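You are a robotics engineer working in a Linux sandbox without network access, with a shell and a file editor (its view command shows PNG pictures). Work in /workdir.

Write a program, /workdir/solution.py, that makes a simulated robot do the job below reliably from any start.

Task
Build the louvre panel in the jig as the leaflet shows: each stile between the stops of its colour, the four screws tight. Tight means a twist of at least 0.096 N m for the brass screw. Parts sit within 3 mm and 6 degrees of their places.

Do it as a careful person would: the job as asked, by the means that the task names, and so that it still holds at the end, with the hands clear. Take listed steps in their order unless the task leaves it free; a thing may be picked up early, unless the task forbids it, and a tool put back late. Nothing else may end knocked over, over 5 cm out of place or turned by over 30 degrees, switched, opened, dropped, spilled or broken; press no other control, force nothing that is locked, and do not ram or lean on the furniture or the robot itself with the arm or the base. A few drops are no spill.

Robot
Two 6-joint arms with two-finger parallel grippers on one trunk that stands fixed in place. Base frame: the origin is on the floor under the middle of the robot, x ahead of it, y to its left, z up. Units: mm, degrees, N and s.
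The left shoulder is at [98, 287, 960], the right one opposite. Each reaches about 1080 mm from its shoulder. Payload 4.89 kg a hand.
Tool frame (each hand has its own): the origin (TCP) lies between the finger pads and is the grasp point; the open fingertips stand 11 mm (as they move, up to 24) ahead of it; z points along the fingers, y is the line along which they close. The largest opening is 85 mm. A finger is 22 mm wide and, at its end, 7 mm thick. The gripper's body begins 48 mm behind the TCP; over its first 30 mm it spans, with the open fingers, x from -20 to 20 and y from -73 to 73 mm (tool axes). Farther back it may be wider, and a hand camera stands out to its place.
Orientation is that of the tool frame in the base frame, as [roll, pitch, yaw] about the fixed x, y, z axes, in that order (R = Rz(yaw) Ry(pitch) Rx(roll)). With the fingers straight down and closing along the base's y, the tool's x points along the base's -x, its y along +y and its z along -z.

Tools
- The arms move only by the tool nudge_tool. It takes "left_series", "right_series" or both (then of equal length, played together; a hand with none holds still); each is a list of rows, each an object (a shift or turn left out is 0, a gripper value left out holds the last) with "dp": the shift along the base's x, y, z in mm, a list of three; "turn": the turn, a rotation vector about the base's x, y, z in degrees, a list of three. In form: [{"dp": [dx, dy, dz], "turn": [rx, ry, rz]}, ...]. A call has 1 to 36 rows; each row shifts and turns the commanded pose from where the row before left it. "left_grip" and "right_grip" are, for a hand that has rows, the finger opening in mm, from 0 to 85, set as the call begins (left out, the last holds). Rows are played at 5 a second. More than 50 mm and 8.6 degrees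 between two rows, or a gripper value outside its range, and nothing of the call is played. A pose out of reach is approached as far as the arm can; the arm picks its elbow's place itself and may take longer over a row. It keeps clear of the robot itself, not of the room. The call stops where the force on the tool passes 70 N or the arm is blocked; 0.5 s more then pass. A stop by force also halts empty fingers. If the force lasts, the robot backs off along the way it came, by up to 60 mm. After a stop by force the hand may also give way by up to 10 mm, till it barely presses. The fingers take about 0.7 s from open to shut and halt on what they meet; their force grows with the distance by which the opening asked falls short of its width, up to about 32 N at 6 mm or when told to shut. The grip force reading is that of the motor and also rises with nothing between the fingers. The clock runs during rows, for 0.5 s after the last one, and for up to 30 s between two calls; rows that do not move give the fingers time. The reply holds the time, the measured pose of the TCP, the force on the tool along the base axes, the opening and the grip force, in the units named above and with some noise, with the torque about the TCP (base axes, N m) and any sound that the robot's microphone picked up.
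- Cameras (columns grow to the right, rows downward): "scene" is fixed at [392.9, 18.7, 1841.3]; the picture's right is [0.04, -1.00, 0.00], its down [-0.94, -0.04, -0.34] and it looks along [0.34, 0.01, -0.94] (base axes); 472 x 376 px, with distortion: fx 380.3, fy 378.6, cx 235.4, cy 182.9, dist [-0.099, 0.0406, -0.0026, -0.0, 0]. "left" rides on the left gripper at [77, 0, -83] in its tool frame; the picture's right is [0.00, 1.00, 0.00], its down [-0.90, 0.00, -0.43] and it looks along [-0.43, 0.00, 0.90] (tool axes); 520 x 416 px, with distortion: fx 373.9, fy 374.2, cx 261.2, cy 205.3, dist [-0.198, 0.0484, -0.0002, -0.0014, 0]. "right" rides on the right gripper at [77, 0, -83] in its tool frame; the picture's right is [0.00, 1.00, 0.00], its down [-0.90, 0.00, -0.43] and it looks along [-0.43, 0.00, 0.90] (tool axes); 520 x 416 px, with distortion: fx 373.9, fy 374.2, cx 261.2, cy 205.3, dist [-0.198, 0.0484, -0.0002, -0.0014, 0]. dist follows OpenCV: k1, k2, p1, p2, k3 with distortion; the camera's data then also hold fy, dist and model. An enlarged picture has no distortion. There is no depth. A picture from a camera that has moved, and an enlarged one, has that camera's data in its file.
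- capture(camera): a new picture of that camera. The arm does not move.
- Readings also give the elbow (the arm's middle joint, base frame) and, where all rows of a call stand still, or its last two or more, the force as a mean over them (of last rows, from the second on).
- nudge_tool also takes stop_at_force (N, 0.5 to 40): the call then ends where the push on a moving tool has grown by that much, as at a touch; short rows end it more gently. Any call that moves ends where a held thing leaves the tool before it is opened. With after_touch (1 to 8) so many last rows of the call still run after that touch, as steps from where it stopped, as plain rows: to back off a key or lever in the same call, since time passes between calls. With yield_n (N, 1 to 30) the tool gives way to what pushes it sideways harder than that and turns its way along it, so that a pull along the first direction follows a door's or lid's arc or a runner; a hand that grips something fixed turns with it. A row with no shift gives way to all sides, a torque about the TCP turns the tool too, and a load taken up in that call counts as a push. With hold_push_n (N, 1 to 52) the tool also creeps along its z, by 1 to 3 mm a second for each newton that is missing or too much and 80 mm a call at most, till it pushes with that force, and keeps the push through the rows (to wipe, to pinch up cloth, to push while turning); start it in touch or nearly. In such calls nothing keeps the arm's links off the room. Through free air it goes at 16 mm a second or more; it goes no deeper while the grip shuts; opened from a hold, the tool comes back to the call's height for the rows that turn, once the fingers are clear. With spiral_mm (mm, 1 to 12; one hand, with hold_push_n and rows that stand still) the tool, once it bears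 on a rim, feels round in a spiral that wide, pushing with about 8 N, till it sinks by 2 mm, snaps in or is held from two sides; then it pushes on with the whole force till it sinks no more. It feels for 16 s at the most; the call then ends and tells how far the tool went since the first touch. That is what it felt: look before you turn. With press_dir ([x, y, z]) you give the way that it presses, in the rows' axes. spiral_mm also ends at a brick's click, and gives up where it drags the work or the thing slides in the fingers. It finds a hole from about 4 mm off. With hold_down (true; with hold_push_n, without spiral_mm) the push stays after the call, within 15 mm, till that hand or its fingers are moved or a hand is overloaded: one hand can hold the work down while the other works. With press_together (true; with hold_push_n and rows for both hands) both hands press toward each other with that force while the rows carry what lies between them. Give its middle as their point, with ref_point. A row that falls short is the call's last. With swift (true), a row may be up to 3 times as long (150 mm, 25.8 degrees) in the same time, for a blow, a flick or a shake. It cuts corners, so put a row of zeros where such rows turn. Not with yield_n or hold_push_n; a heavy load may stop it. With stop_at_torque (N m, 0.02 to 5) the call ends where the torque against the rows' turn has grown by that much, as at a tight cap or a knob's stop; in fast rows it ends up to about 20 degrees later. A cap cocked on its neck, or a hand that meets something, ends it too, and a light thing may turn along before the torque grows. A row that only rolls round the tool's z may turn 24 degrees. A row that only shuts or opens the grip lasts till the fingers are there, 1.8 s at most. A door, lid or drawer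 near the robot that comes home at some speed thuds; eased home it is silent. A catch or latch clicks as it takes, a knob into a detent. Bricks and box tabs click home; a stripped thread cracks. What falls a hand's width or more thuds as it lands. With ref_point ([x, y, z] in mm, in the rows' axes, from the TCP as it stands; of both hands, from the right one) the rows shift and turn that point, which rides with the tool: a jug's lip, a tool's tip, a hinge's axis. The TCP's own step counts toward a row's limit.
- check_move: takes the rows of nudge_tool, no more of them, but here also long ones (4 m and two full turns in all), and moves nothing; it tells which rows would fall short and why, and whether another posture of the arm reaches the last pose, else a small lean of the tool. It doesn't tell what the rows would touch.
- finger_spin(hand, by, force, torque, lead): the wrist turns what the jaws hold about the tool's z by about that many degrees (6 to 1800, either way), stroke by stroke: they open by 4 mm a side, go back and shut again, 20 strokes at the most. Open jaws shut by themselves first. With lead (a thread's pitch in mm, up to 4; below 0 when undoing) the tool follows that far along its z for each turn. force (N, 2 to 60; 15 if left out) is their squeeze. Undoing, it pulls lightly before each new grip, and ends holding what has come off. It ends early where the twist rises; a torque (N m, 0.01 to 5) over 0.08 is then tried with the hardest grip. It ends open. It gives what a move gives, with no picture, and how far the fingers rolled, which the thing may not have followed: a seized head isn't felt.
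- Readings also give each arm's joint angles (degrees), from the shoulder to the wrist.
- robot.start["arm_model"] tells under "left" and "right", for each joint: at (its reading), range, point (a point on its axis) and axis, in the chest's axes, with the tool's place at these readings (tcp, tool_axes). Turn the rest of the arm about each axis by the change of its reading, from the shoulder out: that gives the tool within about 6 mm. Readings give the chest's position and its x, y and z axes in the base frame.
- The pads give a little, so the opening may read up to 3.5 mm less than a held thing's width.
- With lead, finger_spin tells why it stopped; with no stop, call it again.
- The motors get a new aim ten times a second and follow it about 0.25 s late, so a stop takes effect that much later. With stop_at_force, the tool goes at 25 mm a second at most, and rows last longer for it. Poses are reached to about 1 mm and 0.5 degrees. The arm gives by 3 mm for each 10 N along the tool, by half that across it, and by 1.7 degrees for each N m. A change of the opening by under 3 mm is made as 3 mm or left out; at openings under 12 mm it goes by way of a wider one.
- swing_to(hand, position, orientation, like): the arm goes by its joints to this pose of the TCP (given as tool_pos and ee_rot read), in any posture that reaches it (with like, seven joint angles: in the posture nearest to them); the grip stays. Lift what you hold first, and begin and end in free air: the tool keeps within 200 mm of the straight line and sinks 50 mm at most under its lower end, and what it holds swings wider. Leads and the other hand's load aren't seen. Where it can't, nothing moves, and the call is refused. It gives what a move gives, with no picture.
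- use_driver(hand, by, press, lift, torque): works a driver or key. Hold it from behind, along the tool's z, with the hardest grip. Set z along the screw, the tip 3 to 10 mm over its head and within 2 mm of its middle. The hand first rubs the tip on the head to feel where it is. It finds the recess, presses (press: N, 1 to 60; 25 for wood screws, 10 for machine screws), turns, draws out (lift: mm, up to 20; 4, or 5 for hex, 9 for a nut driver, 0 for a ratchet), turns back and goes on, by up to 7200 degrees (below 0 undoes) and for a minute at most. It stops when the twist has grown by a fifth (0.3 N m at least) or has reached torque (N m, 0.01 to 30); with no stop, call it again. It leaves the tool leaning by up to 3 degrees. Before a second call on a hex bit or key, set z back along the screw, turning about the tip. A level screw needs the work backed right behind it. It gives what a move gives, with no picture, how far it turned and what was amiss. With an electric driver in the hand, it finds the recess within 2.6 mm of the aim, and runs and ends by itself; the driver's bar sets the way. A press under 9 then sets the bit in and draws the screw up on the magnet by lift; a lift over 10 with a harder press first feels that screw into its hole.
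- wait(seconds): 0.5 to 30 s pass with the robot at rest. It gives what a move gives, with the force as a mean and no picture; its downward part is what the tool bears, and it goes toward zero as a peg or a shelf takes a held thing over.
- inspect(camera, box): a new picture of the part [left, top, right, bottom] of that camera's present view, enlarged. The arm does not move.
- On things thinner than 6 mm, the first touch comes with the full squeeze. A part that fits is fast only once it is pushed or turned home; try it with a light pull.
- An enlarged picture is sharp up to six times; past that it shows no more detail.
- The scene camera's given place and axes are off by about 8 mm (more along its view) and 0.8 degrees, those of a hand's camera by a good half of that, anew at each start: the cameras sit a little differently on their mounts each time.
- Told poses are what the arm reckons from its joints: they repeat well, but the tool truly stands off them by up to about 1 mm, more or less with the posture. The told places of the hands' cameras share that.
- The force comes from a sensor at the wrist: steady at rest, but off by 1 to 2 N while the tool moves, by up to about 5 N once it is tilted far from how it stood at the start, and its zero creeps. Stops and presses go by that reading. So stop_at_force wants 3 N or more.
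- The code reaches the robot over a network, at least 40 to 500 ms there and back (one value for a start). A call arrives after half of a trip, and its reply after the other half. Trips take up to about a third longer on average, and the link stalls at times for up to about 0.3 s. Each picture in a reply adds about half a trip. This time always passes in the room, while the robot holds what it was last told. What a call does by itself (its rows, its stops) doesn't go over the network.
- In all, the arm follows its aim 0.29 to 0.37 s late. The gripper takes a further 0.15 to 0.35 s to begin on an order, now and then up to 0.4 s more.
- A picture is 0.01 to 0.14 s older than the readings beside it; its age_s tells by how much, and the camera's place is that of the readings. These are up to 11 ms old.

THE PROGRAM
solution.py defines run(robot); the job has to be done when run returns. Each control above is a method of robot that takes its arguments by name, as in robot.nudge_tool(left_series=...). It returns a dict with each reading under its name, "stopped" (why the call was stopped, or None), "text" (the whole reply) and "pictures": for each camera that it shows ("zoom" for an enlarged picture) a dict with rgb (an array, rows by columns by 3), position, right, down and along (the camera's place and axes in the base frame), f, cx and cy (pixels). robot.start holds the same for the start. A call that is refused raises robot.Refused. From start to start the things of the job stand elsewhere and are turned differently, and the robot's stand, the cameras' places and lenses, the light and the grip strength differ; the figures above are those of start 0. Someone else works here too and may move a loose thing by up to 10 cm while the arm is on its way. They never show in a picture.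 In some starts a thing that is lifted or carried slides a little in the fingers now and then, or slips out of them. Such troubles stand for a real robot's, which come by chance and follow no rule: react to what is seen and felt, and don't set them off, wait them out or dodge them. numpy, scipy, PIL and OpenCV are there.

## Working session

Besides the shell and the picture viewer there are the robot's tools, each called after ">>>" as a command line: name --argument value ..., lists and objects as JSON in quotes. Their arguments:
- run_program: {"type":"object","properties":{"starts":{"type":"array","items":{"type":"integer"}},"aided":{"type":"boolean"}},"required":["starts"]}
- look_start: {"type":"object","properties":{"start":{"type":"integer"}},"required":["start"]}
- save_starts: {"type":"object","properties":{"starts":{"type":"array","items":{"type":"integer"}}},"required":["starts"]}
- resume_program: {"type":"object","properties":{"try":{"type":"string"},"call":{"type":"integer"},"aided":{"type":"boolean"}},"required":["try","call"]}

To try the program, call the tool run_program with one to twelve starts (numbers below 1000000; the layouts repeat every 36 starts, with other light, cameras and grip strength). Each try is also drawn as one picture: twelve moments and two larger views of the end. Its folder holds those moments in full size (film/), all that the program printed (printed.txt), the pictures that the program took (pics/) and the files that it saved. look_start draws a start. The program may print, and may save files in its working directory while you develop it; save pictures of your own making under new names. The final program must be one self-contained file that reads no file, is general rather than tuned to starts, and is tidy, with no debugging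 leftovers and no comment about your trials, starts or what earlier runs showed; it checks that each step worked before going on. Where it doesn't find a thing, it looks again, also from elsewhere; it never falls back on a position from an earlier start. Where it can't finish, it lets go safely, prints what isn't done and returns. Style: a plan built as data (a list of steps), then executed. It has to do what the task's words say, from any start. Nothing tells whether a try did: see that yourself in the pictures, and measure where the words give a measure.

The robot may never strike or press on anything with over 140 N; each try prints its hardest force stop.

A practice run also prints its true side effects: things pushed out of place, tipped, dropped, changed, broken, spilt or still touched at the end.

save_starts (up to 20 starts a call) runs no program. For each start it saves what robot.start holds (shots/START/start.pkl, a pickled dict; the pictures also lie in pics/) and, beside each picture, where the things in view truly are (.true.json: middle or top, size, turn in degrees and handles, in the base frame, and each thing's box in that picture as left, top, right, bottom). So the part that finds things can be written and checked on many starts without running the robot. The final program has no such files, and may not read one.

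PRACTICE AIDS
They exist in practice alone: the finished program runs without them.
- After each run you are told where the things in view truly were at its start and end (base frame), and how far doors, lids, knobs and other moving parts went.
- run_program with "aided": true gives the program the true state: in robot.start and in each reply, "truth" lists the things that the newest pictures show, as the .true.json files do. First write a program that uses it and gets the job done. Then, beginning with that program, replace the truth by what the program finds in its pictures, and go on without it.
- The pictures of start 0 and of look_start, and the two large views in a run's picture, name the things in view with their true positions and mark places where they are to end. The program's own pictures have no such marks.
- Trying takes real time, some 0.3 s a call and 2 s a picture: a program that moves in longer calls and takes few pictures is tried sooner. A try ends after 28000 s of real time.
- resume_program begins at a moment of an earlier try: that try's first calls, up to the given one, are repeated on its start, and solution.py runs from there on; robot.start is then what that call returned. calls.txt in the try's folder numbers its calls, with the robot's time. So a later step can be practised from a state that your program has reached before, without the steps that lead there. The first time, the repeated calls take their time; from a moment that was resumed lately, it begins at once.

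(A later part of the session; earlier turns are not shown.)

```bash
cd /workdir && cat src/40_arms.py src/45_hand.py src/50_shop.py
```

```text
# ---------------------------------------------------------------- reach and clearance

SIDE = {"left": 1, "right": -1}
UPPER_ARM, FOREARM, SIDESTEP, WRIST, HAND = 425.0, 392.0, 134.1, 100.0, 242.1
JOINT_LOW = np.array([-160, -85, 9, -60, 25, -168])  # the joints' ranges, less a margin
JOINT_HIGH = np.array([160, 105, 150, 200, 155, 168])


def shoulder(side):
    return np.array([60.0, 420.0 * SIDE[side], 960.0])


def joints_for(side, poses):
    """The six joint angles for each tool pose, with the elbow up. Out of reach, the elbow is at zero."""
    m, poses = SIDE[side], np.reshape(poses, (-1, 4, 4))
    z = poses[:, :3, 2]
    wrist = poses[:, :3, 3] - HAND * z - shoulder(side)
    radius = np.maximum(np.hypot(wrist[:, 0], wrist[:, 1]), SIDESTEP)
    heading = np.arctan2(wrist[:, 1], wrist[:, 0]) + m * np.arcsin(SIDESTEP / radius)
    out, across = arm_plane(heading)
    axis = np.cross(z, across)
    axis /= np.maximum(np.linalg.norm(axis, axis=1, keepdims=True), 1e-9)
    ahead, up = np.sum((wrist - WRIST * axis) * out, 1), (wrist - WRIST * axis)[:, 2]
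    elbow = np.arccos(np.clip((ahead ** 2 + up ** 2 - UPPER_ARM ** 2 - FOREARM ** 2) / (2 * UPPER_ARM * FOREARM), -1, 1))
    lift = np.arctan2(ahead, up) - np.arctan2(FOREARM * np.sin(elbow), UPPER_ARM + FOREARM * np.cos(elbow))
    dip = np.arctan2(-axis[:, 2], np.sum(axis * out, 1))
    swing = np.pi / 2 + m * np.arcsin(np.clip(np.sum(z * across, 1), -1, 1))
    roll = -m * np.arctan2(np.sum(poses[:, :3, 1] * axis, 1), -np.sum(poses[:, :3, 0] * axis, 1))
    return np.degrees(np.stack([-m * heading, lift, elbow, lift + elbow - dip, swing, roll], 1))


def arm_plane(heading):
    c, s = np.cos(heading), np.sin(heading)
    return np.stack([c, s, 0 * c], 1), np.stack([-s, c, 0 * c], 1)


def arm_at(side, joints):
    """For each set of joint angles, the tool's pose and the middles of balls that cover the arm."""
    m, up = SIDE[side], np.array([0.0, 0.0, 1.0])
    q = np.radians(np.reshape(joints, (-1, 6))).T[:, :, None]
    out, across = arm_plane(-m * q[0, :, 0])
    bend, dip = q[1] + q[2], q[1] + q[2] - q[3]
    elbow = shoulder(side) + UPPER_ARM * (np.sin(q[1]) * out + np.cos(q[1]) * up) - m * 7 * across
    knuckle = elbow + FOREARM * (np.sin(bend) * out + np.cos(bend) * up)
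    axis = np.cos(dip) * out - np.sin(dip) * up
    corner = knuckle - m * (SIDESTEP - 7) * across
    wrist = corner + WRIST * axis
    z = np.sin(q[4]) * np.cross(across, axis) - m * np.cos(q[4]) * across
    x = -np.cos(q[5]) * axis - m * np.sin(q[5]) * np.cross(axis, z)
    poses = np.tile(np.eye(4), (len(z), 1, 1))
    poses[:, :3] = np.stack([x, np.cross(z, x), z, wrist + HAND * z], 2)
    links = [(elbow, knuckle, 11), (knuckle + m * 16 * across, corner, 5), (corner - 20 * axis, wrist, 4)]
    return poses, np.stack([a + (b - a) * k for a, b, n in links for k in np.linspace(0, 1, n)], 1)


ARM_RADII = np.r_[np.linspace(62, 50, 11), np.full(9, 50.0)]


def hand_balls(gap):
    """Balls (x, y, z, radius) that cover the hand at this opening, in the tool frame."""
    tip, half = fingertip(gap), gap / 2
    balls = [(0, 0, z, 44) for z in range(-135, -271, -27)]
    balls += [(28 * np.cos(a), 28 * np.sin(a), -108, 15) for a in np.arange(8) * np.pi / 4]
    balls += [(-45, 0, -95, 19), (-45, 0, -114, 19), (83, 0, -101, 27), (55, 0, -120, 14)]
    for s in (-1, 1):
        balls += [(x, s * (half + 3.75), tip - 3.75 - 7 * k, 3.75) for x in (-7.25, 0, 7.25) for k in range(5)]
        balls += [(x, s * (half + y), tip - back, 4) for x in (-3, 3) for y, back in ((6, 14), (9, 22), (10, 30))]
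        balls += [(x, s * (half + 9), tip - 45, 9) for x in (-11, 0, 11)]
        knee, hip = np.array([half + 27, tip - 50]), np.array([53 + 0.14 * gap, -62 - 0.3 * gap])
        balls += [(x, s * y, z, 11) for x in (-5, 5) for y, z in np.linspace(knee, hip, 4)]
        balls += [(0, s * 14, -68, 21), (0, s * 30, -80, 21)]
    return np.array(balls, float)


def gaps_to(points, radii, things):
    """For each row of balls, the least gap to the boxes of these (shape, pose) pairs."""
    least = np.full(len(points), 99.0)
    low, high = points.min(1) - radii.max(), points.max(1) + radii.max()
    for shape, T in things:
        corners = apply(T, list(itertools.product(*zip(shape.low.min(0), shape.high.max(0)))))
        rows = np.all((low < corners.max(0) + 40) & (high > corners.min(0) - 40), 1)
        if rows.any():
            local = apply(inverse(T), points[rows]).astype(np.float32)
            for a, b in zip(shape.low, shape.high):
                beyond = np.abs(local - ((a + b) / 2).astype(np.float32)) - ((b - a) / 2).astype(np.float32)
                gap = np.linalg.norm(np.maximum(beyond, 0), axis=2) + np.minimum(beyond.max(2), 0) - radii
                least[rows] = np.minimum(least[rows], gap.min(1))
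    return least


# ---------------------------------------------------------------- a hand and its camera

NO_WAY = 100.0  # the price of a pose that the hand cannot take


class Trouble(Exception):
    """Something did not go as planned; the step looks again and tries anew."""


class Hand:
    def __init__(self, robot, side, world):
        self.robot, self.side, self.world = robot, side, world
        self.other = None
        self.mount = np.eye(4)  # how far the camera is off its told place
        self.tint = np.ones(3)  # the gains that take out its colour cast
        self.jig = None  # the jig's pose as this hand sees it
        self.held = None  # the name of what the hand holds
        self.load = None  # its shape, and its pose in the tool frame
        self.random = np.random.default_rng(0)
        self.read(robot.start)
        self.aim = self.pose  # the commanded pose

    def read(self, reply):
        self.pose = shift(*reply[f"{self.side}_tool_pos"])
        self.pose[:3, :3] = Rotation.from_euler("xyz", reply[f"{self.side}_ee_rot"], degrees=True).as_matrix()
        self.gap = float(reply[f"{self.side}_finger_gap"])
        self.force = np.array(reply.get(f"{self.side}_mean force", reply[f"{self.side}_ft_force"]), float)
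        self.torque = np.array(reply[f"{self.side}_torque"], float)
        self.reply = reply

    # ---- moving

    def play(self, poses, grip=None, **options):
        """Runs through these poses, one a row. Tells whether a force stopped it."""
        for first in range(0, len(poses), 36):
            rows = []
            for T in poses[first:first + 36]:
                dp, dr = difference(self.aim, T)
                rows.append({"dp": dp.tolist(), "turn": dr.tolist()})
                self.aim = T
            if grip is not None:
                options[f"{self.side}_grip"] = float(grip)
            self.read(self.robot.nudge_tool(**{f"{self.side}_series": rows}, **options))
            if self.reply["stopped"] or "hold_push_n" in options or "yield_n" in options:
                self.aim = self.pose
            if self.reply["stopped"]:
                return True
        return False

    def line(self, goal, step=30.0, **options):
        return self.play(between(self.aim, goal, step, 6.0), **options)

    def feel(self, goal, force, step=4.0, **options):
        """Goes slowly toward the goal. Tells whether it met something."""
        return self.line(goal, step, stop_at_force=force, **options)

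    def rest(self, seconds=0.5):
        self.read(self.robot.wait(seconds=seconds))

    def grip(self, opening):
        self.play([self.aim] * 3, opening)

    def release(self, opening):
        self.grip(opening)
        self.held = self.load = None

    def settle(self, goal):
        """The arm takes aims in steps of 1 mm and 0.5 degrees. Goes to the step nearest to the goal."""
        for _ in range(3):
            dp, dr = difference(self.pose, goal)
            dp, dr = np.round(dp) * (np.abs(dp) > 0.62), np.round(2 * dr) / 2 * (np.abs(dr) > 0.32)
            if not dp.any() and not dr.any():
                break
            if self.line(moved(self.aim, dp, dr), 10):
                raise Trouble(f"the {self.side} hand met something")

    def slide(self, dp, force, step=4.0):
        """Goes slowly by whole millimetres. Tells whether it met something."""
        return self.feel(moved(self.aim, np.round(dp)), force, step)

    # ---- planning

    def balls(self, joints, gap, load):
        poses, arm = arm_at(self.side, joints)
        hand = hand_balls(gap)
        if load is not None:
            hand = np.vstack([hand, np.c_[apply(load[1], load[0].skin), np.zeros(len(load[0].skin))]])
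        points = np.einsum("nij,mj->nmi", poses[:, :3, :3], hand[:, :3]) + poses[:, None, :3, 3]
        return (points, hand[:, 3]), (arm, ARM_RADII)

    def room_at(self, joints, gap=None, load=None, skip=()):
        """The least gap to anything at each set of joint angles; far below zero if out of reach."""
        room = np.full(len(joints), -99.0)
        rows = np.all((joints > JOINT_LOW) & (joints < JOINT_HIGH), 1)
        if not rows.any():
            return room
        things = self.world.things(skip)
        groups = self.balls(joints[rows], self.gap if gap is None else gap, load)
        room[rows] = np.min([gaps_to(points, radii, things) for points, radii in groups], 0)
        if "other hand" not in skip:
            theirs = self.other.balls(joints_for(self.other.side, self.other.pose), self.other.gap, None)
            for (points, radii), (spots, sizes) in itertools.product(groups, theirs):
                big, large = radii > 10, sizes > 10
                apart = np.linalg.norm(points[:, big, None] - spots[:, None, large], axis=3)
                room[rows] = np.minimum(room[rows], (apart - radii[big, None] - sizes[large]).min((1, 2)) - 5)
        return room

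    def room(self, poses, gap=None, load=None, skip=()):
        return self.room_at(joints_for(self.side, poses), gap, load, skip)

    def price(self, poses, gap, skip=(), rise=60.0):
        """What speaks against each pose: little room at it or above it, or an arm at full stretch."""
        skip = (*skip, "other hand")
        room = np.minimum(self.room(poses, gap, skip=skip), self.room(shift(z=rise) @ poses, gap, skip=skip))
        stretch = np.maximum(25 - joints_for(self.side, poses)[:, 2], 0) / 4
        return stretch + 4 * np.clip(2 - room, 0, 3) + 0.3 * np.clip(8 - room, 0, 6) + NO_WAY * (room < -0.5)

    def route(self, goal, gap):
        """Joint angles along a free way to the goal, over one or two waypoints if need be."""
        start, end = joints_for(self.side, [self.aim, goal])
        start, gap = np.clip(start, JOINT_LOW + 0.1, JOINT_HIGH - 0.1), max(gap, self.gap)
        ends = self.room_at(np.array([start, end]), gap, self.load)

        def leg(a, b):
            way = np.linspace(a, b, int(np.abs((b - a) * [1, 1, 1, 0.5, 0.5, 0.3]).max()) + 2)
            need = np.full(len(way), 14.0)
            for spot, room in zip((start, end), ends):
                need = np.minimum(need, room - 1 + 1.5 * np.abs(way - spot).max(1))
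            return way if np.all(self.room_at(way, gap, self.load) >= need) else None

        way = leg(start, end)
        if way is not None:
            return way
        ahead, behind = [], []
        for attempt in range(250):
            wild = min(1.0, attempt / 60)
            share = self.random.choice([0.0, 0.5, 1.0, self.random.random()])
            base = arm_at(self.side, start + share * (end - start))[0][0]
            lift = [-self.random.uniform(0, 30 + 220 * wild), self.random.normal(0, 90 * wild),
                    self.random.uniform(20, 70 + 130 * wild)]
            via = joints_for(self.side, moved(base, lift, self.random.normal(0, 12 * wild, 3)))[0]
            if self.room_at(via[None], gap, self.load)[0] < 16:
                continue
            first, last = leg(start, via), leg(via, end)
            if first is not None and last is not None:
                return np.vstack([first, last])
            pairs = [(first, b) for b in behind[-4:] if first is not None]
            pairs += [(a, last) for a in ahead[-4:] if last is not None]
            for a, b in pairs:
                middle = leg(a[-1], b[0])
                if middle is not None:
                    return np.vstack([a, middle, b])
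            ahead += [first] if first is not None else []
            behind += [last] if last is not None else []
        raise Trouble(f"no free way for the {self.side} hand")

    def travel(self, goal, grip=None):
        """Goes to the goal by a free way, easing in and out."""
        if max(distance(self.aim, goal)) < 0.1 and abs((self.gap if grip is None else grip) - self.gap) < 3:
            return
        joints = self.route(goal, self.gap if grip is None else grip)
        poses = arm_at(self.side, joints)[0]
        step, angle = (32.0, 6.0) if self.load else (42.0, 7.5)
        moves = np.array([distance(a, b) for a, b in zip(poses, poses[1:])]) / [step, angle]
        run = np.r_[0, np.cumsum(moves.max(1) + 1e-6)]
        speeds = np.r_[0.35, 0.7, np.ones(max(0, int(np.ceil(run[-1] - 2.1)))), 0.7, 0.35]
        marks = np.cumsum(speeds) * run[-1] / speeds.sum()
        rows = arm_at(self.side, np.stack([np.interp(marks, run, q) for q in joints.T], 1))[0]
        rows = between(self.aim, rows[0], 45, 8) + list(rows[1:-1]) + [goal]
        if self.play(rows, grip) or distance(self.pose, goal)[0] > 5:
            raise Trouble(f"the {self.side} hand was held up on its way")

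    # ---- looking

    def view(self, picture):
        return View(picture, self.gap, self.mount, self.tint)

    def look(self):
        self.rest()
        return self.view(self.robot.capture(camera=self.side)["pictures"][self.side])

    def zoom(self, view, point, times):
        """An enlarged picture round a point, from where this view was taken."""
        half = view.size / 2 / times
        middle = np.clip(view.project(point), half, view.size - half)
        box = [int(v) for v in (*(middle - half), *(middle + half))]
        return self.view(self.robot.inspect(camera=self.side, box=box)["pictures"]["zoom"])

    def lookouts(self, target, far, yaw=0.0, tilt=20.0, turns=(0,)):
        """Free tool poses that put the target in the picture's clear part, those nearest the wish first."""
        options = []
        for dy, dt, scale in itertools.product(turns, (0, 8, 16, 26, 36), (1.0, 0.85, 1.2)):
            camera = turn(z=yaw + dy) @ turn(y=25.48 - tilt - dt) @ FINGERS_DOWN @ LENS
            camera[:3, 3] = target - camera[:3, :3] @ unit([0, -0.08, 1]) * far * scale
            options.append((abs((dy + 90) % 180 - 90) / 3 + abs(yaw + dy) / 30 + dt + 60 * abs(scale - 1), camera @ inverse(LENS)))
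        poses = np.array([T for _, T in sorted(options, key=lambda option: option[0])])
        return poses[self.room(poses, 85.0, self.load) > 14]

    def look_at(self, target, far, yaw=0.0, tilt=20.0, turns=(0, -20, 20, -40, 40), grip=85.0):
        poses = self.lookouts(np.asarray(target, float), far, yaw, tilt, turns)
        if not len(poses):
            raise Trouble(f"the {self.side} hand finds no place to look from")
        self.travel(poses[0], None if self.load else grip)
        return self.look()


class World:
    """Where the things are, as far as is known."""

    def __init__(self):
        self.shapes, self.poses = {}, {}
        self.put("bench", Shape([], [[(560, 1500), (-900, 900), (BENCH - 50, BENCH)]]), np.eye(4))

    def put(self, name, shape, T):
        self.shapes[name], self.poses[name] = shape, T

    def drop(self, name):
        self.poses.pop(name, None)

    def refit(self, name, views, slack):
        """Brings a thing's pose up to date. Tells whether it is still about where it was."""
        shape = self.shapes[name]
        fit = Fit(shape, self.poses[name], views, slack, self.things(skip=(name,)))
        note("refit", name, fit.share, fit.support, fit.pose, np.r_[difference(self.poses[name], fit.pose)])  # dev
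        if fit.share < 0.55 or fit.support < 0.35:
            return False
        self.poses[name] = fit.pose
        for floor in (BENCH, PLATE):
            z = floor - shape.low[:, 2].min()
            if abs(fit.pose[2, 3] - z) < 2.0 and tilt_of(fit.pose) < 1.0 and shape.size[2] > 12:
                self.poses[name] = flat(*fit.pose[:2, 3], z, yaw_of(fit.pose))
        return True

    def things(self, skip=()):
        return [(self.shapes[name], T) for name, T in self.poses.items() if name not in skip]


# ---------------------------------------------------------------- getting to know the bench

WOODWORK = ["red stile", "blue stile", "rail 1", "rail 2", "bead 1", "bead 2"]
SLATS = [f"slat {k}" for k in range(1, 7)]
GLANCES = [(0, 0), (70, 90), (-70, -90), (-70, 110), (90, -70)]  # where a search looks instead, try by try


class Shop:
    """The two hands and what they know of the bench."""

    def __init__(self, robot):
        self.robot, self.world = robot, World()
        self.left, self.right = Hand(robot, "left", self.world), Hand(robot, "right", self.world)
        self.left.other, self.right.other = self.right, self.left
        self.seated = set()  # the names of the parts that are in their places
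        self.misses = {}  # how far a part was off its place the last time
        self.tries = 0  # how often the present step has failed

    def spot(self, x, y, z=0.0):
        """A point given in the jig's frame."""
        return apply(self.right.jig, (x, y, z))

    def park(self, hand):
        hand.travel(shift(520, 400 * SIDE[hand.side], 1080) @ FINGERS_DOWN, None if hand.load else 85.0)

    def set_up(self):
        """Finds the jig and calibrates both hand cameras on it."""
        world = self.world
        world.put("unknown", block((700, 1500), (-900, 900), (BENCH, BENCH + 260)), np.eye(4))
        self.park(self.left)
        for centre in ((800, 0), (800, -200), (800, 150), (700, 0)):
            share, jig, _ = find_jig(self.right.look_at((*centre, PLATE), 420), centre)
            if share > 0.6:
                break
        else:
            raise Trouble("the jig is not to be seen")
        self.right.jig = jig
        world.put("unknown", block((-250, 600), (-900, 900), (0, 55)), jig)
        world.put("jig", JIG, jig)
        world.put("wall", block((-900, 700), (670, 900), (-800, 1000)), jig)
        world.put("leaflet", block((150, 500), (-330, 330), (0, 260)), jig)
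        world.put("tools", block((-150, 200), (430, 620), (0, 220)), jig)
        for hand in (self.right, self.left):
            self.calibrate(hand)
            self.park(hand)
        world.put("jig", JIG, self.right.jig)
        world.drop("unknown")
        views = [self.left.look_at(self.spot(120, 250), 400), self.right.look_at(self.spot(120, -130), 400)]
        (score, foot), = Plan(views, BENCH, self.spot(250, 0), (200, 450)).scan(LEAFLET_FOOT, range(-40, 41, 2), 1)
        note("leaflet", score, foot)  # dev
        if score > 0.6:
            world.put("leaflet", block((-3, 150), (-235, 235), (0, 335)), foot @ turn(y=35))

    def calibrate(self, hand):
        jig, pictures = self.right.jig, []
        for x, y, yaw, far, gap in ((0, 0, 0, 350, 85), (-20, 110, -60, 260, 35), (-20, -110, -60, 260, 55),
                                    (-20, -110, 60, 260, 20), (-20, 110, 60, 260, 45)):
            pictures.append(hand.look_at(apply(jig, (x, y, 10)), far, yaw, grip=gap))
        _, jig, along = fit_jig(pictures[0], jig)
        for view in pictures:
            view.pose = view.told @ shift(z=along)
        hand.mount, hand.jig, quality = calibrate(pictures, jig)
        note("calibrated", hand.side, hand.mount, hand.jig, quality)  # dev
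        if quality < 0.75:
            raise Trouble(f"the {hand.side} camera does not agree with the jig")
        hand.tint = hand.tint * tint_from(pictures[0], hand.jig)

    def overview(self, hand, spots, far=420):
        """Views of these spots of the bench; each new try looks from a little elsewhere."""
        self.park(hand.other)
        dx, dy = GLANCES[self.tries % len(GLANCES)]
        views = [hand.look_at(self.spot(x + dx, min(y + dy, 480)), far) for x, y in spots]
        [keep("survey", view) for view in views]  # dev
        return views

    def search(self, names, views, centre, half):
        """Finds anew those of the named things that are neither in their places nor in a hand."""
        world = self.world
        loose = [name for name in names if name not in {*self.seated, self.left.held, self.right.held}]
        for name in loose:
            world.drop(name)
        for kind, group in itertools.groupby(loose, kind_of):
            group = list(group)
            others = world.things(skip=("bench", "leaflet", "wall", "tools"))
            for name, T in zip(group, kind.search(views, self.spot(*centre), half, others, len(group))):
                world.put(name, kind.shape, T)
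                note("found", name, T)  # dev

    def survey_woodwork(self):
        views = self.overview(self.right, [(20, -20), (20, -290), (20, -540)])
        self.search(WOODWORK, views, (40, -260), (300, 500))
        return views

    def survey_supplies(self):
        """Finds what stands to the left of the jig: the drivers in their block, the slats, the screw block."""
        world = self.world
        views = self.overview(self.left, [(0, 290), (90, 460)])
        if self.left.held != "driver":
            views.append(self.left.look_at(self.spot(60, 500, 200), 300, tilt=25))
            self.search(["driver"], views, (50, 480), (240, 200))
        if "driver" in world.poses:
            top = world.poses["driver"]
            guesses = [flat(*top[:2, 3], BENCH, yaw_of(top) + yaw) @ shift(-HOLDER) for yaw in (0, 180)]
            fit = max((Fit(TOOL_BLOCK, T, views, (5, 5, 0, 0, 0, 12), [(DRIVER, top)]) for T in guesses), key=lambda fit: fit.share)
            note("tool block", fit.share, fit.pose)  # dev
            if fit.share > 0.55:
                world.drop("tools")
                world.put("tool block", TOOL_BLOCK, fit.pose)
                world.put("hand driver", block((-19, 19), (-19, 19), (70, 198)), fit.pose @ shift(-HOLDER))
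        self.search([*SLATS, "comb", "screw block"], views, (50, 330), (330, 300))

    def free_spots(self, views, length, width, centre, half):
        """Poses on the bench where a bar of this size lies on nothing else."""
        plan = Plan(views, BENCH, self.spot(*centre), half, 3.0)
        pattern = [("green", 1, [around(length, width)])]
        return [T for score, T in plan.scan(pattern, range(0, 180, 15), 12, 25.0) if score > 0.93]
```

```bash
cd /workdir && cat src/55_woodwork.py src/60_slats.py devlib.py t9.py mk.sh p.sh
```

```text
# ---------------------------------------------------------------- picking up and setting down

def grasp_pose(width, low, offset, tilt, flip):
    """The tool's pose in a part's frame: across its y, leaning along it, the pads' lowest corner at height low."""
    lean = np.radians(tilt)
    anchor = shift(offset, 0, low + 8 * np.cos(lean) + 11 * abs(np.sin(lean)))
    return anchor @ turn(z=flip) @ turn(y=-tilt) @ FINGERS_DOWN @ shift(z=8 - fingertip(width))


def choose_grasp(hand, name, options, seats, rise=60.0):
    """Of (cost, width, grasp) options, the best one where the part is and at some seat: (width, opening, grasp)."""
    best = NO_WAY, None
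    for width in sorted({option[1] for option in options}):
        costs, _, grasps = (np.array(part) for part in zip(*[option for option in options if option[1] == width]))
        if len(seats):
            costs = costs + np.min([hand.price(seat @ grasps, width + 4, (name,), rise) for seat in seats], 0)
        for spare, extra in ((10, 0.0), (5, 1.5)):
            total = costs + extra + hand.price(hand.world.poses[name] @ grasps, width + spare, (name,), rise)
            if total.min() < best[0]:
                best = total.min(), (width, width + spare, grasps[total.argmin()])
    note("grasp", name, best[0], *(best[1] or ()))  # dev
    return best[1]


def take(hand, name, choice, slack, rise=60.0, touch=False):
    """Grips a thing as chosen, after a last look from above, and lifts it. With touch, feels for the bench first."""
    if choice is None:
        raise Trouble(f"there is no way to grip the {name}")
    world, (width, opening, grasp) = hand.world, choice
    hand.travel(above(world.poses[name] @ grasp, rise), opening)
    view = hand.look()
    keep("hover " + name, view, T=world.poses[name])  # dev
    if not world.refit(name, [view], slack):
        raise Trouble(f"the {name} has been moved")
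    goal = world.poses[name] @ grasp
    hand.settle(above(goal, rise))
    met = hand.slide((0, 0, 4 * touch - rise), 6.0)
    if touch and not met and hand.slide((0, 0, -7), 3.0, 1.0):
        hand.line(above(hand.aim, 1))
    if met or distance(hand.pose, goal)[0] > 3.5:
        hand.line(above(hand.aim, rise))
        raise Trouble(f"the fingers met something beside the {name}")
    hand.grip(0)
    note("gripped", hand.gap, hand.force, np.r_[difference(goal, hand.pose)])  # dev
    if abs(hand.gap - width) > 3.5:
        hand.grip(max(opening, hand.gap + 5))
        hand.line(above(hand.aim, rise), 15)
        raise Trouble(f"the fingers did not close on the {name}")
    hand.held, hand.load = name, (world.shapes[name], inverse(hand.pose) @ world.poses[name])
    world.drop(name)
    if hand.line(above(hand.aim, 15), 5) or hand.line(above(hand.aim, rise - 15), 15):
        raise Trouble(f"the {name} did not come up")


def check_load(hand, view, slack):
    """Brings the load's pose in the fingers up to date from a view of the hand's own camera."""
    shape, held = hand.load
    fit = Fit(shape, view.tool @ held, [view], slack)
    keep("load " + hand.held, view, T=fit.pose)  # dev
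    note("load", hand.gap, fit.share, fit.support, fit.spread, np.r_[difference(view.tool @ held, fit.pose)])  # dev
    if fit.share < 0.5:
        raise Trouble(f"the {hand.held} has shifted in the fingers")
    hand.load = shape, inverse(view.tool) @ fit.pose
    view.blinds.append((shape, fit.pose))


def best_seat(hand, seats, rise=60.0):
    """The number of the seat that the hand reaches best with its load."""
    prices = hand.price(np.array(seats) @ inverse(hand.load[1]), hand.gap + 4, rise=rise)
    if prices.min() >= NO_WAY:
        raise Trouble(f"the {hand.held} cannot be brought to its place as it is held")
    return prices.argmin()


def lower(hand, goal, shifts):
    """Lowers the load to the goal, and shifts it a little wherever it is held up. Tells whether it got there."""
    for dp in (None, *shifts):
        if dp is not None:
            hand.line(above(hand.aim, 3), 3)
            hand.settle(moved(goal, (*dp[:2], hand.pose[2, 3] - goal[2, 3])))
        for _ in range(2):
            short = hand.pose[2, 3] - goal[2, 3]
            met = short > 7 and hand.slide((0, 0, 5 - short), 6.0, 3.0)
            met = met or hand.slide((0, 0, goal[2, 3] - 4 - hand.pose[2, 3]), 6.0, 1.0)
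            note("down", dp, met, hand.force, hand.torque, np.r_[difference(goal, hand.pose)])  # dev
            if hand.pose[2, 3] - goal[2, 3] < 1.6:
                return True
    return False


def leave(hand, rise=60.0):
    """Lets go of the load where it stands, and rises from it."""
    shape, held = hand.load
    hand.world.put(hand.held, shape, hand.pose @ held)
    hand.release(hand.gap + 6)
    hand.line(above(hand.aim, rise), 15)


def set_down(hand, seats):
    """Sets the load down gently, at the best of these poses."""
    goal = seats[best_seat(hand, seats)] @ inverse(hand.load[1])
    hand.travel(above(goal, 60))
    if not hand.slide((0, 0, -52), 4.0):
        hand.slide((0, 0, -14), 3.0, 1.0)
    leave(hand)


# ---------------------------------------------------------------- stiles, rails and beads

def pick_woodwork(shop, name, seats):
    hand, world, kind = shop.right, shop.world, kind_of(name)
    if shop.tries or name not in world.poses:
        shop.survey_woodwork()
    if name not in world.poses:
        raise Trouble(f"the {name} is not to be seen")
    T = world.poses[name]
    view = hand.look_at(T[:3, 3], 270, (yaw_of(T) + 180) % 180 - 90, 15, (0, 180, -180, -30, 30, -60, 60, -90, 90))
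    keep("pre " + name, view, T=T)  # dev
    if not world.refit(name, [view], kind.slack):
        raise Trouble(f"the {name} is not where it was")
    if kind.shape is BEAD:
        world.poses[name] = bead_way_round(world.poses[name], view)
    length, width, height = kind.shape.size
    options = [(abs(tilt) / 8 + abs(offset) / 12 + rank * 2.5, width, grasp_pose(width, height / 2 - depth, offset, tilt, flip))
               for rank, depth in enumerate([height - 0.9] if height < 12 else [25, 18, 12])
               for flip in (0, 180) for tilt in range(-40, 41, 8) for offset in np.linspace(-0.16, 0.16, 5) * length]
    take(hand, name, choose_grasp(hand, name, options, seats), (1.5, 3, 1, 0.3, 0.3, 1))


def clear_jig(shop):
    """Looks for the woodwork, and moves what lies on the jig to the bench."""
    world = shop.world
    while True:
        views = shop.survey_woodwork()
        jig = inverse(shop.right.jig)
        for name in (name for name in WOODWORK if name in world.poses):
            if np.all(np.abs(apply(jig @ world.poses[name], world.shapes[name].skin)[:, :2]) < (118, 150), 1).any():
                break
        else:
            return
        length, width, height = world.shapes[name].size
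        seats = [T @ flat(0, 0, height / 2, yaw) for yaw in (0, 180)
                 for T in shop.free_spots(views, length + 10, width + 16, (0, -200), (260, 420))]
        if not seats:
            raise Trouble(f"there is no room on the bench for the {name}")
        pick_woodwork(shop, name, seats)
        set_down(shop.right, seats)


def between_stiles(shop, y, z):
    """The pose midway between the stiles as they lie, at y along the panel and z over the plate."""
    near, far = (apply(shop.world.poses[name], (x, 5, 0))[:2] for name, x in (("red stile", -y), ("blue stile", y)))
    return flat(*(near + far) / 2, PLATE + z, np.degrees(np.arctan2(*(far - near)[::-1])))


def stile_seats(shop, side):
    return [shop.right.jig @ flat(90 * side, 0, 18, 90 * side)]


def rail_seats(shop, side):
    return [between_stiles(shop, 120 * side, 18) @ turn(z=flip) for flip in (0, 180)]


def bead_seats(shop, side):
    return [shop.world.poses["blue stile" if side > 0 else "red stile"] @ shift(z=22)]


def view_panel(shop):
    """Looks at the whole panel and brings the stiles' poses up to date."""
    view = shop.right.look_at(shop.spot(0, 0, 30), 300)
    keep("panel", view)  # dev
    for name in sorted(shop.seated & {"red stile", "blue stile"}):
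        shop.world.refit(name, [view], (2, 1, 0.3, 0.1, 0.1, 0.5))
    return view


def miss_of(T, seat, reach):
    """How far a part's two ends, so far from its middle, are off their places."""
    ends = [(-reach, 0, 0), (reach, 0, 0)]
    return apply(T, ends) - apply(seat, ends)


def fit_woodwork(shop, name, seats_of, side):
    hand, world = shop.right, shop.world
    shop.park(shop.left)
    if hand.held != name:
        pick_woodwork(shop, name, seats_of(shop, side))
    way = best_seat(hand, seats_of(shop, side))
    hand.travel(above(seats_of(shop, side)[way] @ inverse(hand.load[1]), 62))
    view = hand.look()
    check_load(hand, view, (6, 0.4, 5, 0.4, 6, 0.4))
    if seats_of is rail_seats:
        for stile in ("red stile", "blue stile"):
            world.refit(stile, [view], (1, 1, 0.3, 0.1, 0.1, 0.3))
    seat = seats_of(shop, side)[way]
    goal = moved(seat, -shop.misses.get(name, np.zeros(3))) @ inverse(hand.load[1])
    hand.line(above(goal, 62), 10)
    hand.settle(above(goal, 62))
    along, out = seat[:3, 0], -seat[:3, 1]
    if not lower(hand, goal, [out, -out, 1.5 * along, -1.5 * along, 2 * out, -2 * out]):
        hand.line(above(hand.aim, 62 + goal[2, 3] - hand.pose[2, 3]), 10)
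        raise Trouble(f"the {name} does not go down into its place")
    if seats_of is stile_seats:
        hand.line(above(hand.aim, 1))
        hand.slide(3 * out, 4.0, 0.5)
    leave(hand)
    view = view_panel(shop)
    if not world.refit(name, [view], (4, 3, 2, 0.5, 1, 1.5)):
        raise Trouble(f"the {name} is not to be seen in its place")
    miss = miss_of(world.poses[name], seats_of(shop, side)[way], HOLE_X)
    note("MISS", name, miss.ravel())  # dev
    allowed = 2.2 if seats_of is not bead_seats else 1.0 + 0.3 * shop.tries
    if np.linalg.norm(miss[:, :2], axis=1).max() > allowed or np.abs(miss[:, 2]).max() > 2.0:
        if np.abs(miss).max() < 3:
            shop.misses[name] = shop.misses.get(name, 0) + miss.mean(0) * (0.7, 0.7, 0)
        raise Trouble(f"the {name} is not quite in its place")
    shop.seated.add(name)


# ---------------------------------------------------------------- slats
# The grooves slope so that only the right hand can follow them; the left one fetches the slats for it.

HANDOVER = flat(640, -20, 900, 90)
SLAT_GRASP = grasp_pose(7, 10, -20, 0, 0)


def pick_slat(shop, name):
    hand, world = shop.left, shop.world
    if shop.tries or name not in world.poses:
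        shop.survey_supplies()
    if name not in world.poses:
        raise Trouble("no slat is to be seen")
    view = hand.look_at(world.poses[name][:3, 3], 250, (yaw_of(world.poses[name]) + 90) % 180 - 90, 15)
    keep("pre " + name, view)  # dev
    if not world.refit(name, [view], (4, 4, 1, 2, 0.3, 2)):
        raise Trouble("the slat is not where it was")
    options = [(abs(tilt - 30) / 8 + abs(offset - 52) / 12, 7.0, turn(z=flip) @ grasp_pose(7, -1, -offset, tilt, 0))
               for flip in (0, 180) for tilt in (24, 30, 38) for offset in (44, 52, 60)]
    take(hand, name, choose_grasp(hand, name, options, (), 50.0), (1.5, 2, 1, 1, 0.3, 1), 50.0)


def hand_over(shop):
    """Passes the slat from the left hand to the right one."""
    left, right, world = shop.left, shop.right, shop.world
    name, held = left.held, left.load[1]
    if inverse(held)[0, 3] < 0:
        held = held @ turn(z=180)
    left.load = SLAT, held
    left.travel(HANDOVER @ inverse(held))
    world.put(name, SLAT, left.pose @ held)
    try:
        view = right.look_at(apply(world.poses[name], (-20, 0, 0)), 210, 20, 45, (0, 15, 30), grip=50.0)
        view.blinds.append((gripper_shape(left.gap), left.pose))
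        keep("handover", view, T=world.poses[name])  # dev
        if not world.refit(name, [view], (6, 2, 6, 1, 6, 1)):
            raise Trouble("the slat has shifted in the left hand")
        slat = world.poses[name]
        goal = slat @ SLAT_GRASP
        right.travel(goal @ shift(z=-30), 22.0)
    finally:
        world.drop(name)
    right.settle(goal @ shift(z=-30))
    if right.slide(goal[:3, 3] - right.pose[:3, 3], 4.0):
        right.line(right.aim @ shift(z=-30))
        raise Trouble("the right hand met the slat")
    right.settle(goal)
    right.grip(0)
    note("taken over", right.gap, right.force, right.torque, np.r_[difference(goal, right.pose)])  # dev
    if abs(right.gap - 7) > 3:
        right.grip(22)
        right.line(right.aim @ shift(z=-30))
        raise Trouble("the right hand did not get the slat")
    right.held, right.load = name, (SLAT, inverse(right.pose) @ slat)
    left.release(22)
    left.line(left.aim @ shift(z=-60), 20)


def slide_down(hand, length, force):
    """Goes along the grooves by whole steps of the arm. Tells whether it met something."""
    steps = int(round(length / np.sqrt(2)))
    marks = [*range(2, abs(steps), 2), abs(steps)]
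    return hand.play([moved(hand.aim, np.sign(steps) * k * np.array([0, 1, -1])) for k in marks], stop_at_force=force)


def fit_slat(shop, name, y):
    hand, world = shop.right, shop.world

    def seat():
        return between_stiles(shop, y, 20) @ turn(x=45)

    def short_of(T):
        return (inverse(seat()) @ T)[2, 3]

    if hand.held != name:
        if shop.left.held != name:
            shop.park(hand)
            pick_slat(shop, name)
        hand_over(shop)
    shop.park(shop.left)
    hand.travel(seat() @ shift(z=54) @ inverse(hand.load[1]))
    for dx, dy in ((0, -0.2), (1, -0.2), (-1, -0.2), (0, -1), (0, 0.6), (1.8, -0.5), (-1.8, -0.5)):
        view = hand.look()
        check_load(hand, view, (4, 0.3, 2, 0.5, 3, 0.3))
        for stile in ("red stile", "blue stile"):
            world.refit(stile, [view], (1, 1, 0.3, 0.1, 0.1, 0.3))
        goals = np.array([seat() @ shift(dx, dy, z) @ inverse(hand.load[1]) for z in range(12, 55)])
        stop = 12 + np.argmax(hand.room(goals, 11.0) > 0.5)
        hand.settle(goals[-1])
        note("slat at", dx, dy, stop, (inverse(seat()) @ hand.pose @ hand.load[1]))  # dev
        met = slide_down(hand, short_of(hand.pose @ hand.load[1]) - stop, 4.0)
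        short = short_of(hand.pose @ hand.load[1])
        note("slid", met, short, hand.force, hand.torque)  # dev
        if short < 29:
            break
        slide_down(hand, short - 54, 15.0)
    else:
        raise Trouble("the slat does not enter its grooves")
    hand.release(11)
    slide_down(hand, -18, 15.0)
    push = seat() @ shift(y=4) @ grasp_pose(0, 19, -10, 0, 0)
    hand.line(push @ shift(z=-short - 8), grip=0)
    met = slide_down(hand, short + 9, 5.0)
    note("pushed", met, (inverse(push) @ hand.pose)[:3, 3], hand.force)  # dev
    hand.line(hand.aim @ shift(z=-50), 15)
    view = view_panel(shop)
    world.put(name, SLAT, seat())
    if not world.refit(name, [view], (2, 0.7, 5, 1.5, 1.5, 0.5)):
        raise Trouble("the slat is not to be seen in its grooves")
    miss = miss_of(world.poses[name], seat(), 80)
    note("MISS", name, miss.ravel())  # dev
    if np.linalg.norm(miss, axis=1).max() > 2.2:
        raise Trouble("the slat is not home")
    shop.seated.add(name)


import pickle,time,traceback,os
np.set_printoptions(precision=2,suppress=True,linewidth=200)
CALLS=[0];CLOCK=[0];LOG=[]
class Spy:
    def __init__(s,r): s._r=r;s.start=r.start;s.Refused=r.Refused;s.truth=r.start.get('truth')
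    def __getattr__(s,n):
        f=getattr(s._r,n)
        def g(**k):
            r=f(**k);CALLS[0]+=1;CLOCK[0]=r.get('clock',CLOCK[0])
            if r.get('truth'): s.truth=r['truth']
            for key in r:
                if 'sound' in key or 'heard' in key: note('SOUND',r[key])
            if r.get('stopped') and 'stop_at_force' not in k: note('STOP',n,r['stopped'])
            return r
        return g
def note(*a):
    print('[%d %.0f]'%(CALLS[0],CLOCK[0]),*[pp(x) for x in a])
def pp(x):
    if isinstance(x,np.ndarray) and x.shape==(4,4): return '<%s r%s>'%(x[:3,3].round(1),Rotation.from_matrix(x[:3,:3]).as_euler('xyz',degrees=True).round(1))
    if isinstance(x,(float,np.floating)): return '%.2f'%x
    return x
def keep(tag,view,**k):
    v=View.__new__(View);v.__dict__.update(view.__dict__);v.rgb=np.clip(view.rgb,0,255).astype(np.uint8);v.smooth=None
    v.blinds=[(s.__dict__,T) for s,T in view.blinds]
    pickle.dump((v.__dict__,k),open('v%04d_%s.pkl'%(CALLS[0],tag.replace(' ','_')),'wb'))
def checkpoint(job,tag):
    job.right.rest()
    d=dict(calls=CALLS[0],poses=job.world.poses,shapes={k:v.__dict__ for k,v in job.world.shapes.items()},
        hands={h.side:dict(mount=h.mount,tint=h.tint,aim=h.aim,jig=h.jig) for h in(job.left,job.right)},
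        job={k:v for k,v in job.__dict__.items() if k not in('robot','world','left','right')})
    pickle.dump(d,open('ck_%s.pkl'%tag.replace(' ','_'),'wb'));note('CHECKPOINT',tag)
def restore(job,path):
    d=pickle.load(open(path,'rb'));CALLS[0]=d['calls'];job.world.poses=d['poses']
    for k,v in d['shapes'].items():
        s=Shape.__new__(Shape);s.__dict__.update(v);job.world.shapes[k]=s
    for h in(job.left,job.right): h.__dict__.update(d['hands'][h.side])
    job.__dict__.update(d['job'])
def old(job,path):
    restore(job,path);W=job.world
    for k,s in W.shapes.items(): s.size=s.high.max(0)-s.low.min(0)
    W.put('tools',W.shapes['drivers'],W.poses.pop('drivers'))
def run(robot):
    job=Shop(Spy(robot));R,L=job.right,job.left;W=job.world
    old(job,'/workdir/runs/016_start0/ck_rail_2.pkl')
    try:
        job.survey_supplies();view_panel(job);checkpoint(job,'supplies')
        for name,y in zip(SLATS,range(80,-81,-32)):
            fit_slat(job,name,y);checkpoint(job,name)
    except Exception: traceback.print_exc(file=__import__('sys').stdout)
    print(' '*3000)
#!/bin/sh
# usage: mk.sh [dev files]; with no argument builds the final program (lines ending in "# dev" dropped)
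cd /workdir
if [ $# -eq 0 ]; then cat src/*.py | grep -v '# dev$' > solution.py; else cat src/*.py devlib.py "$@" > solution.py; fi
python3 -c "import ast;ast.parse(open('/workdir/solution.py').read())"
#!/bin/sh
# print the latest (or given) run's log
d=$(ls -d /workdir/runs/${1:-}* | tail -1); sed 's/  */ /g' $d/printed.txt | cut -c1-${W:-220} | grep -v '^ *$' | tail -${2:-60}
```

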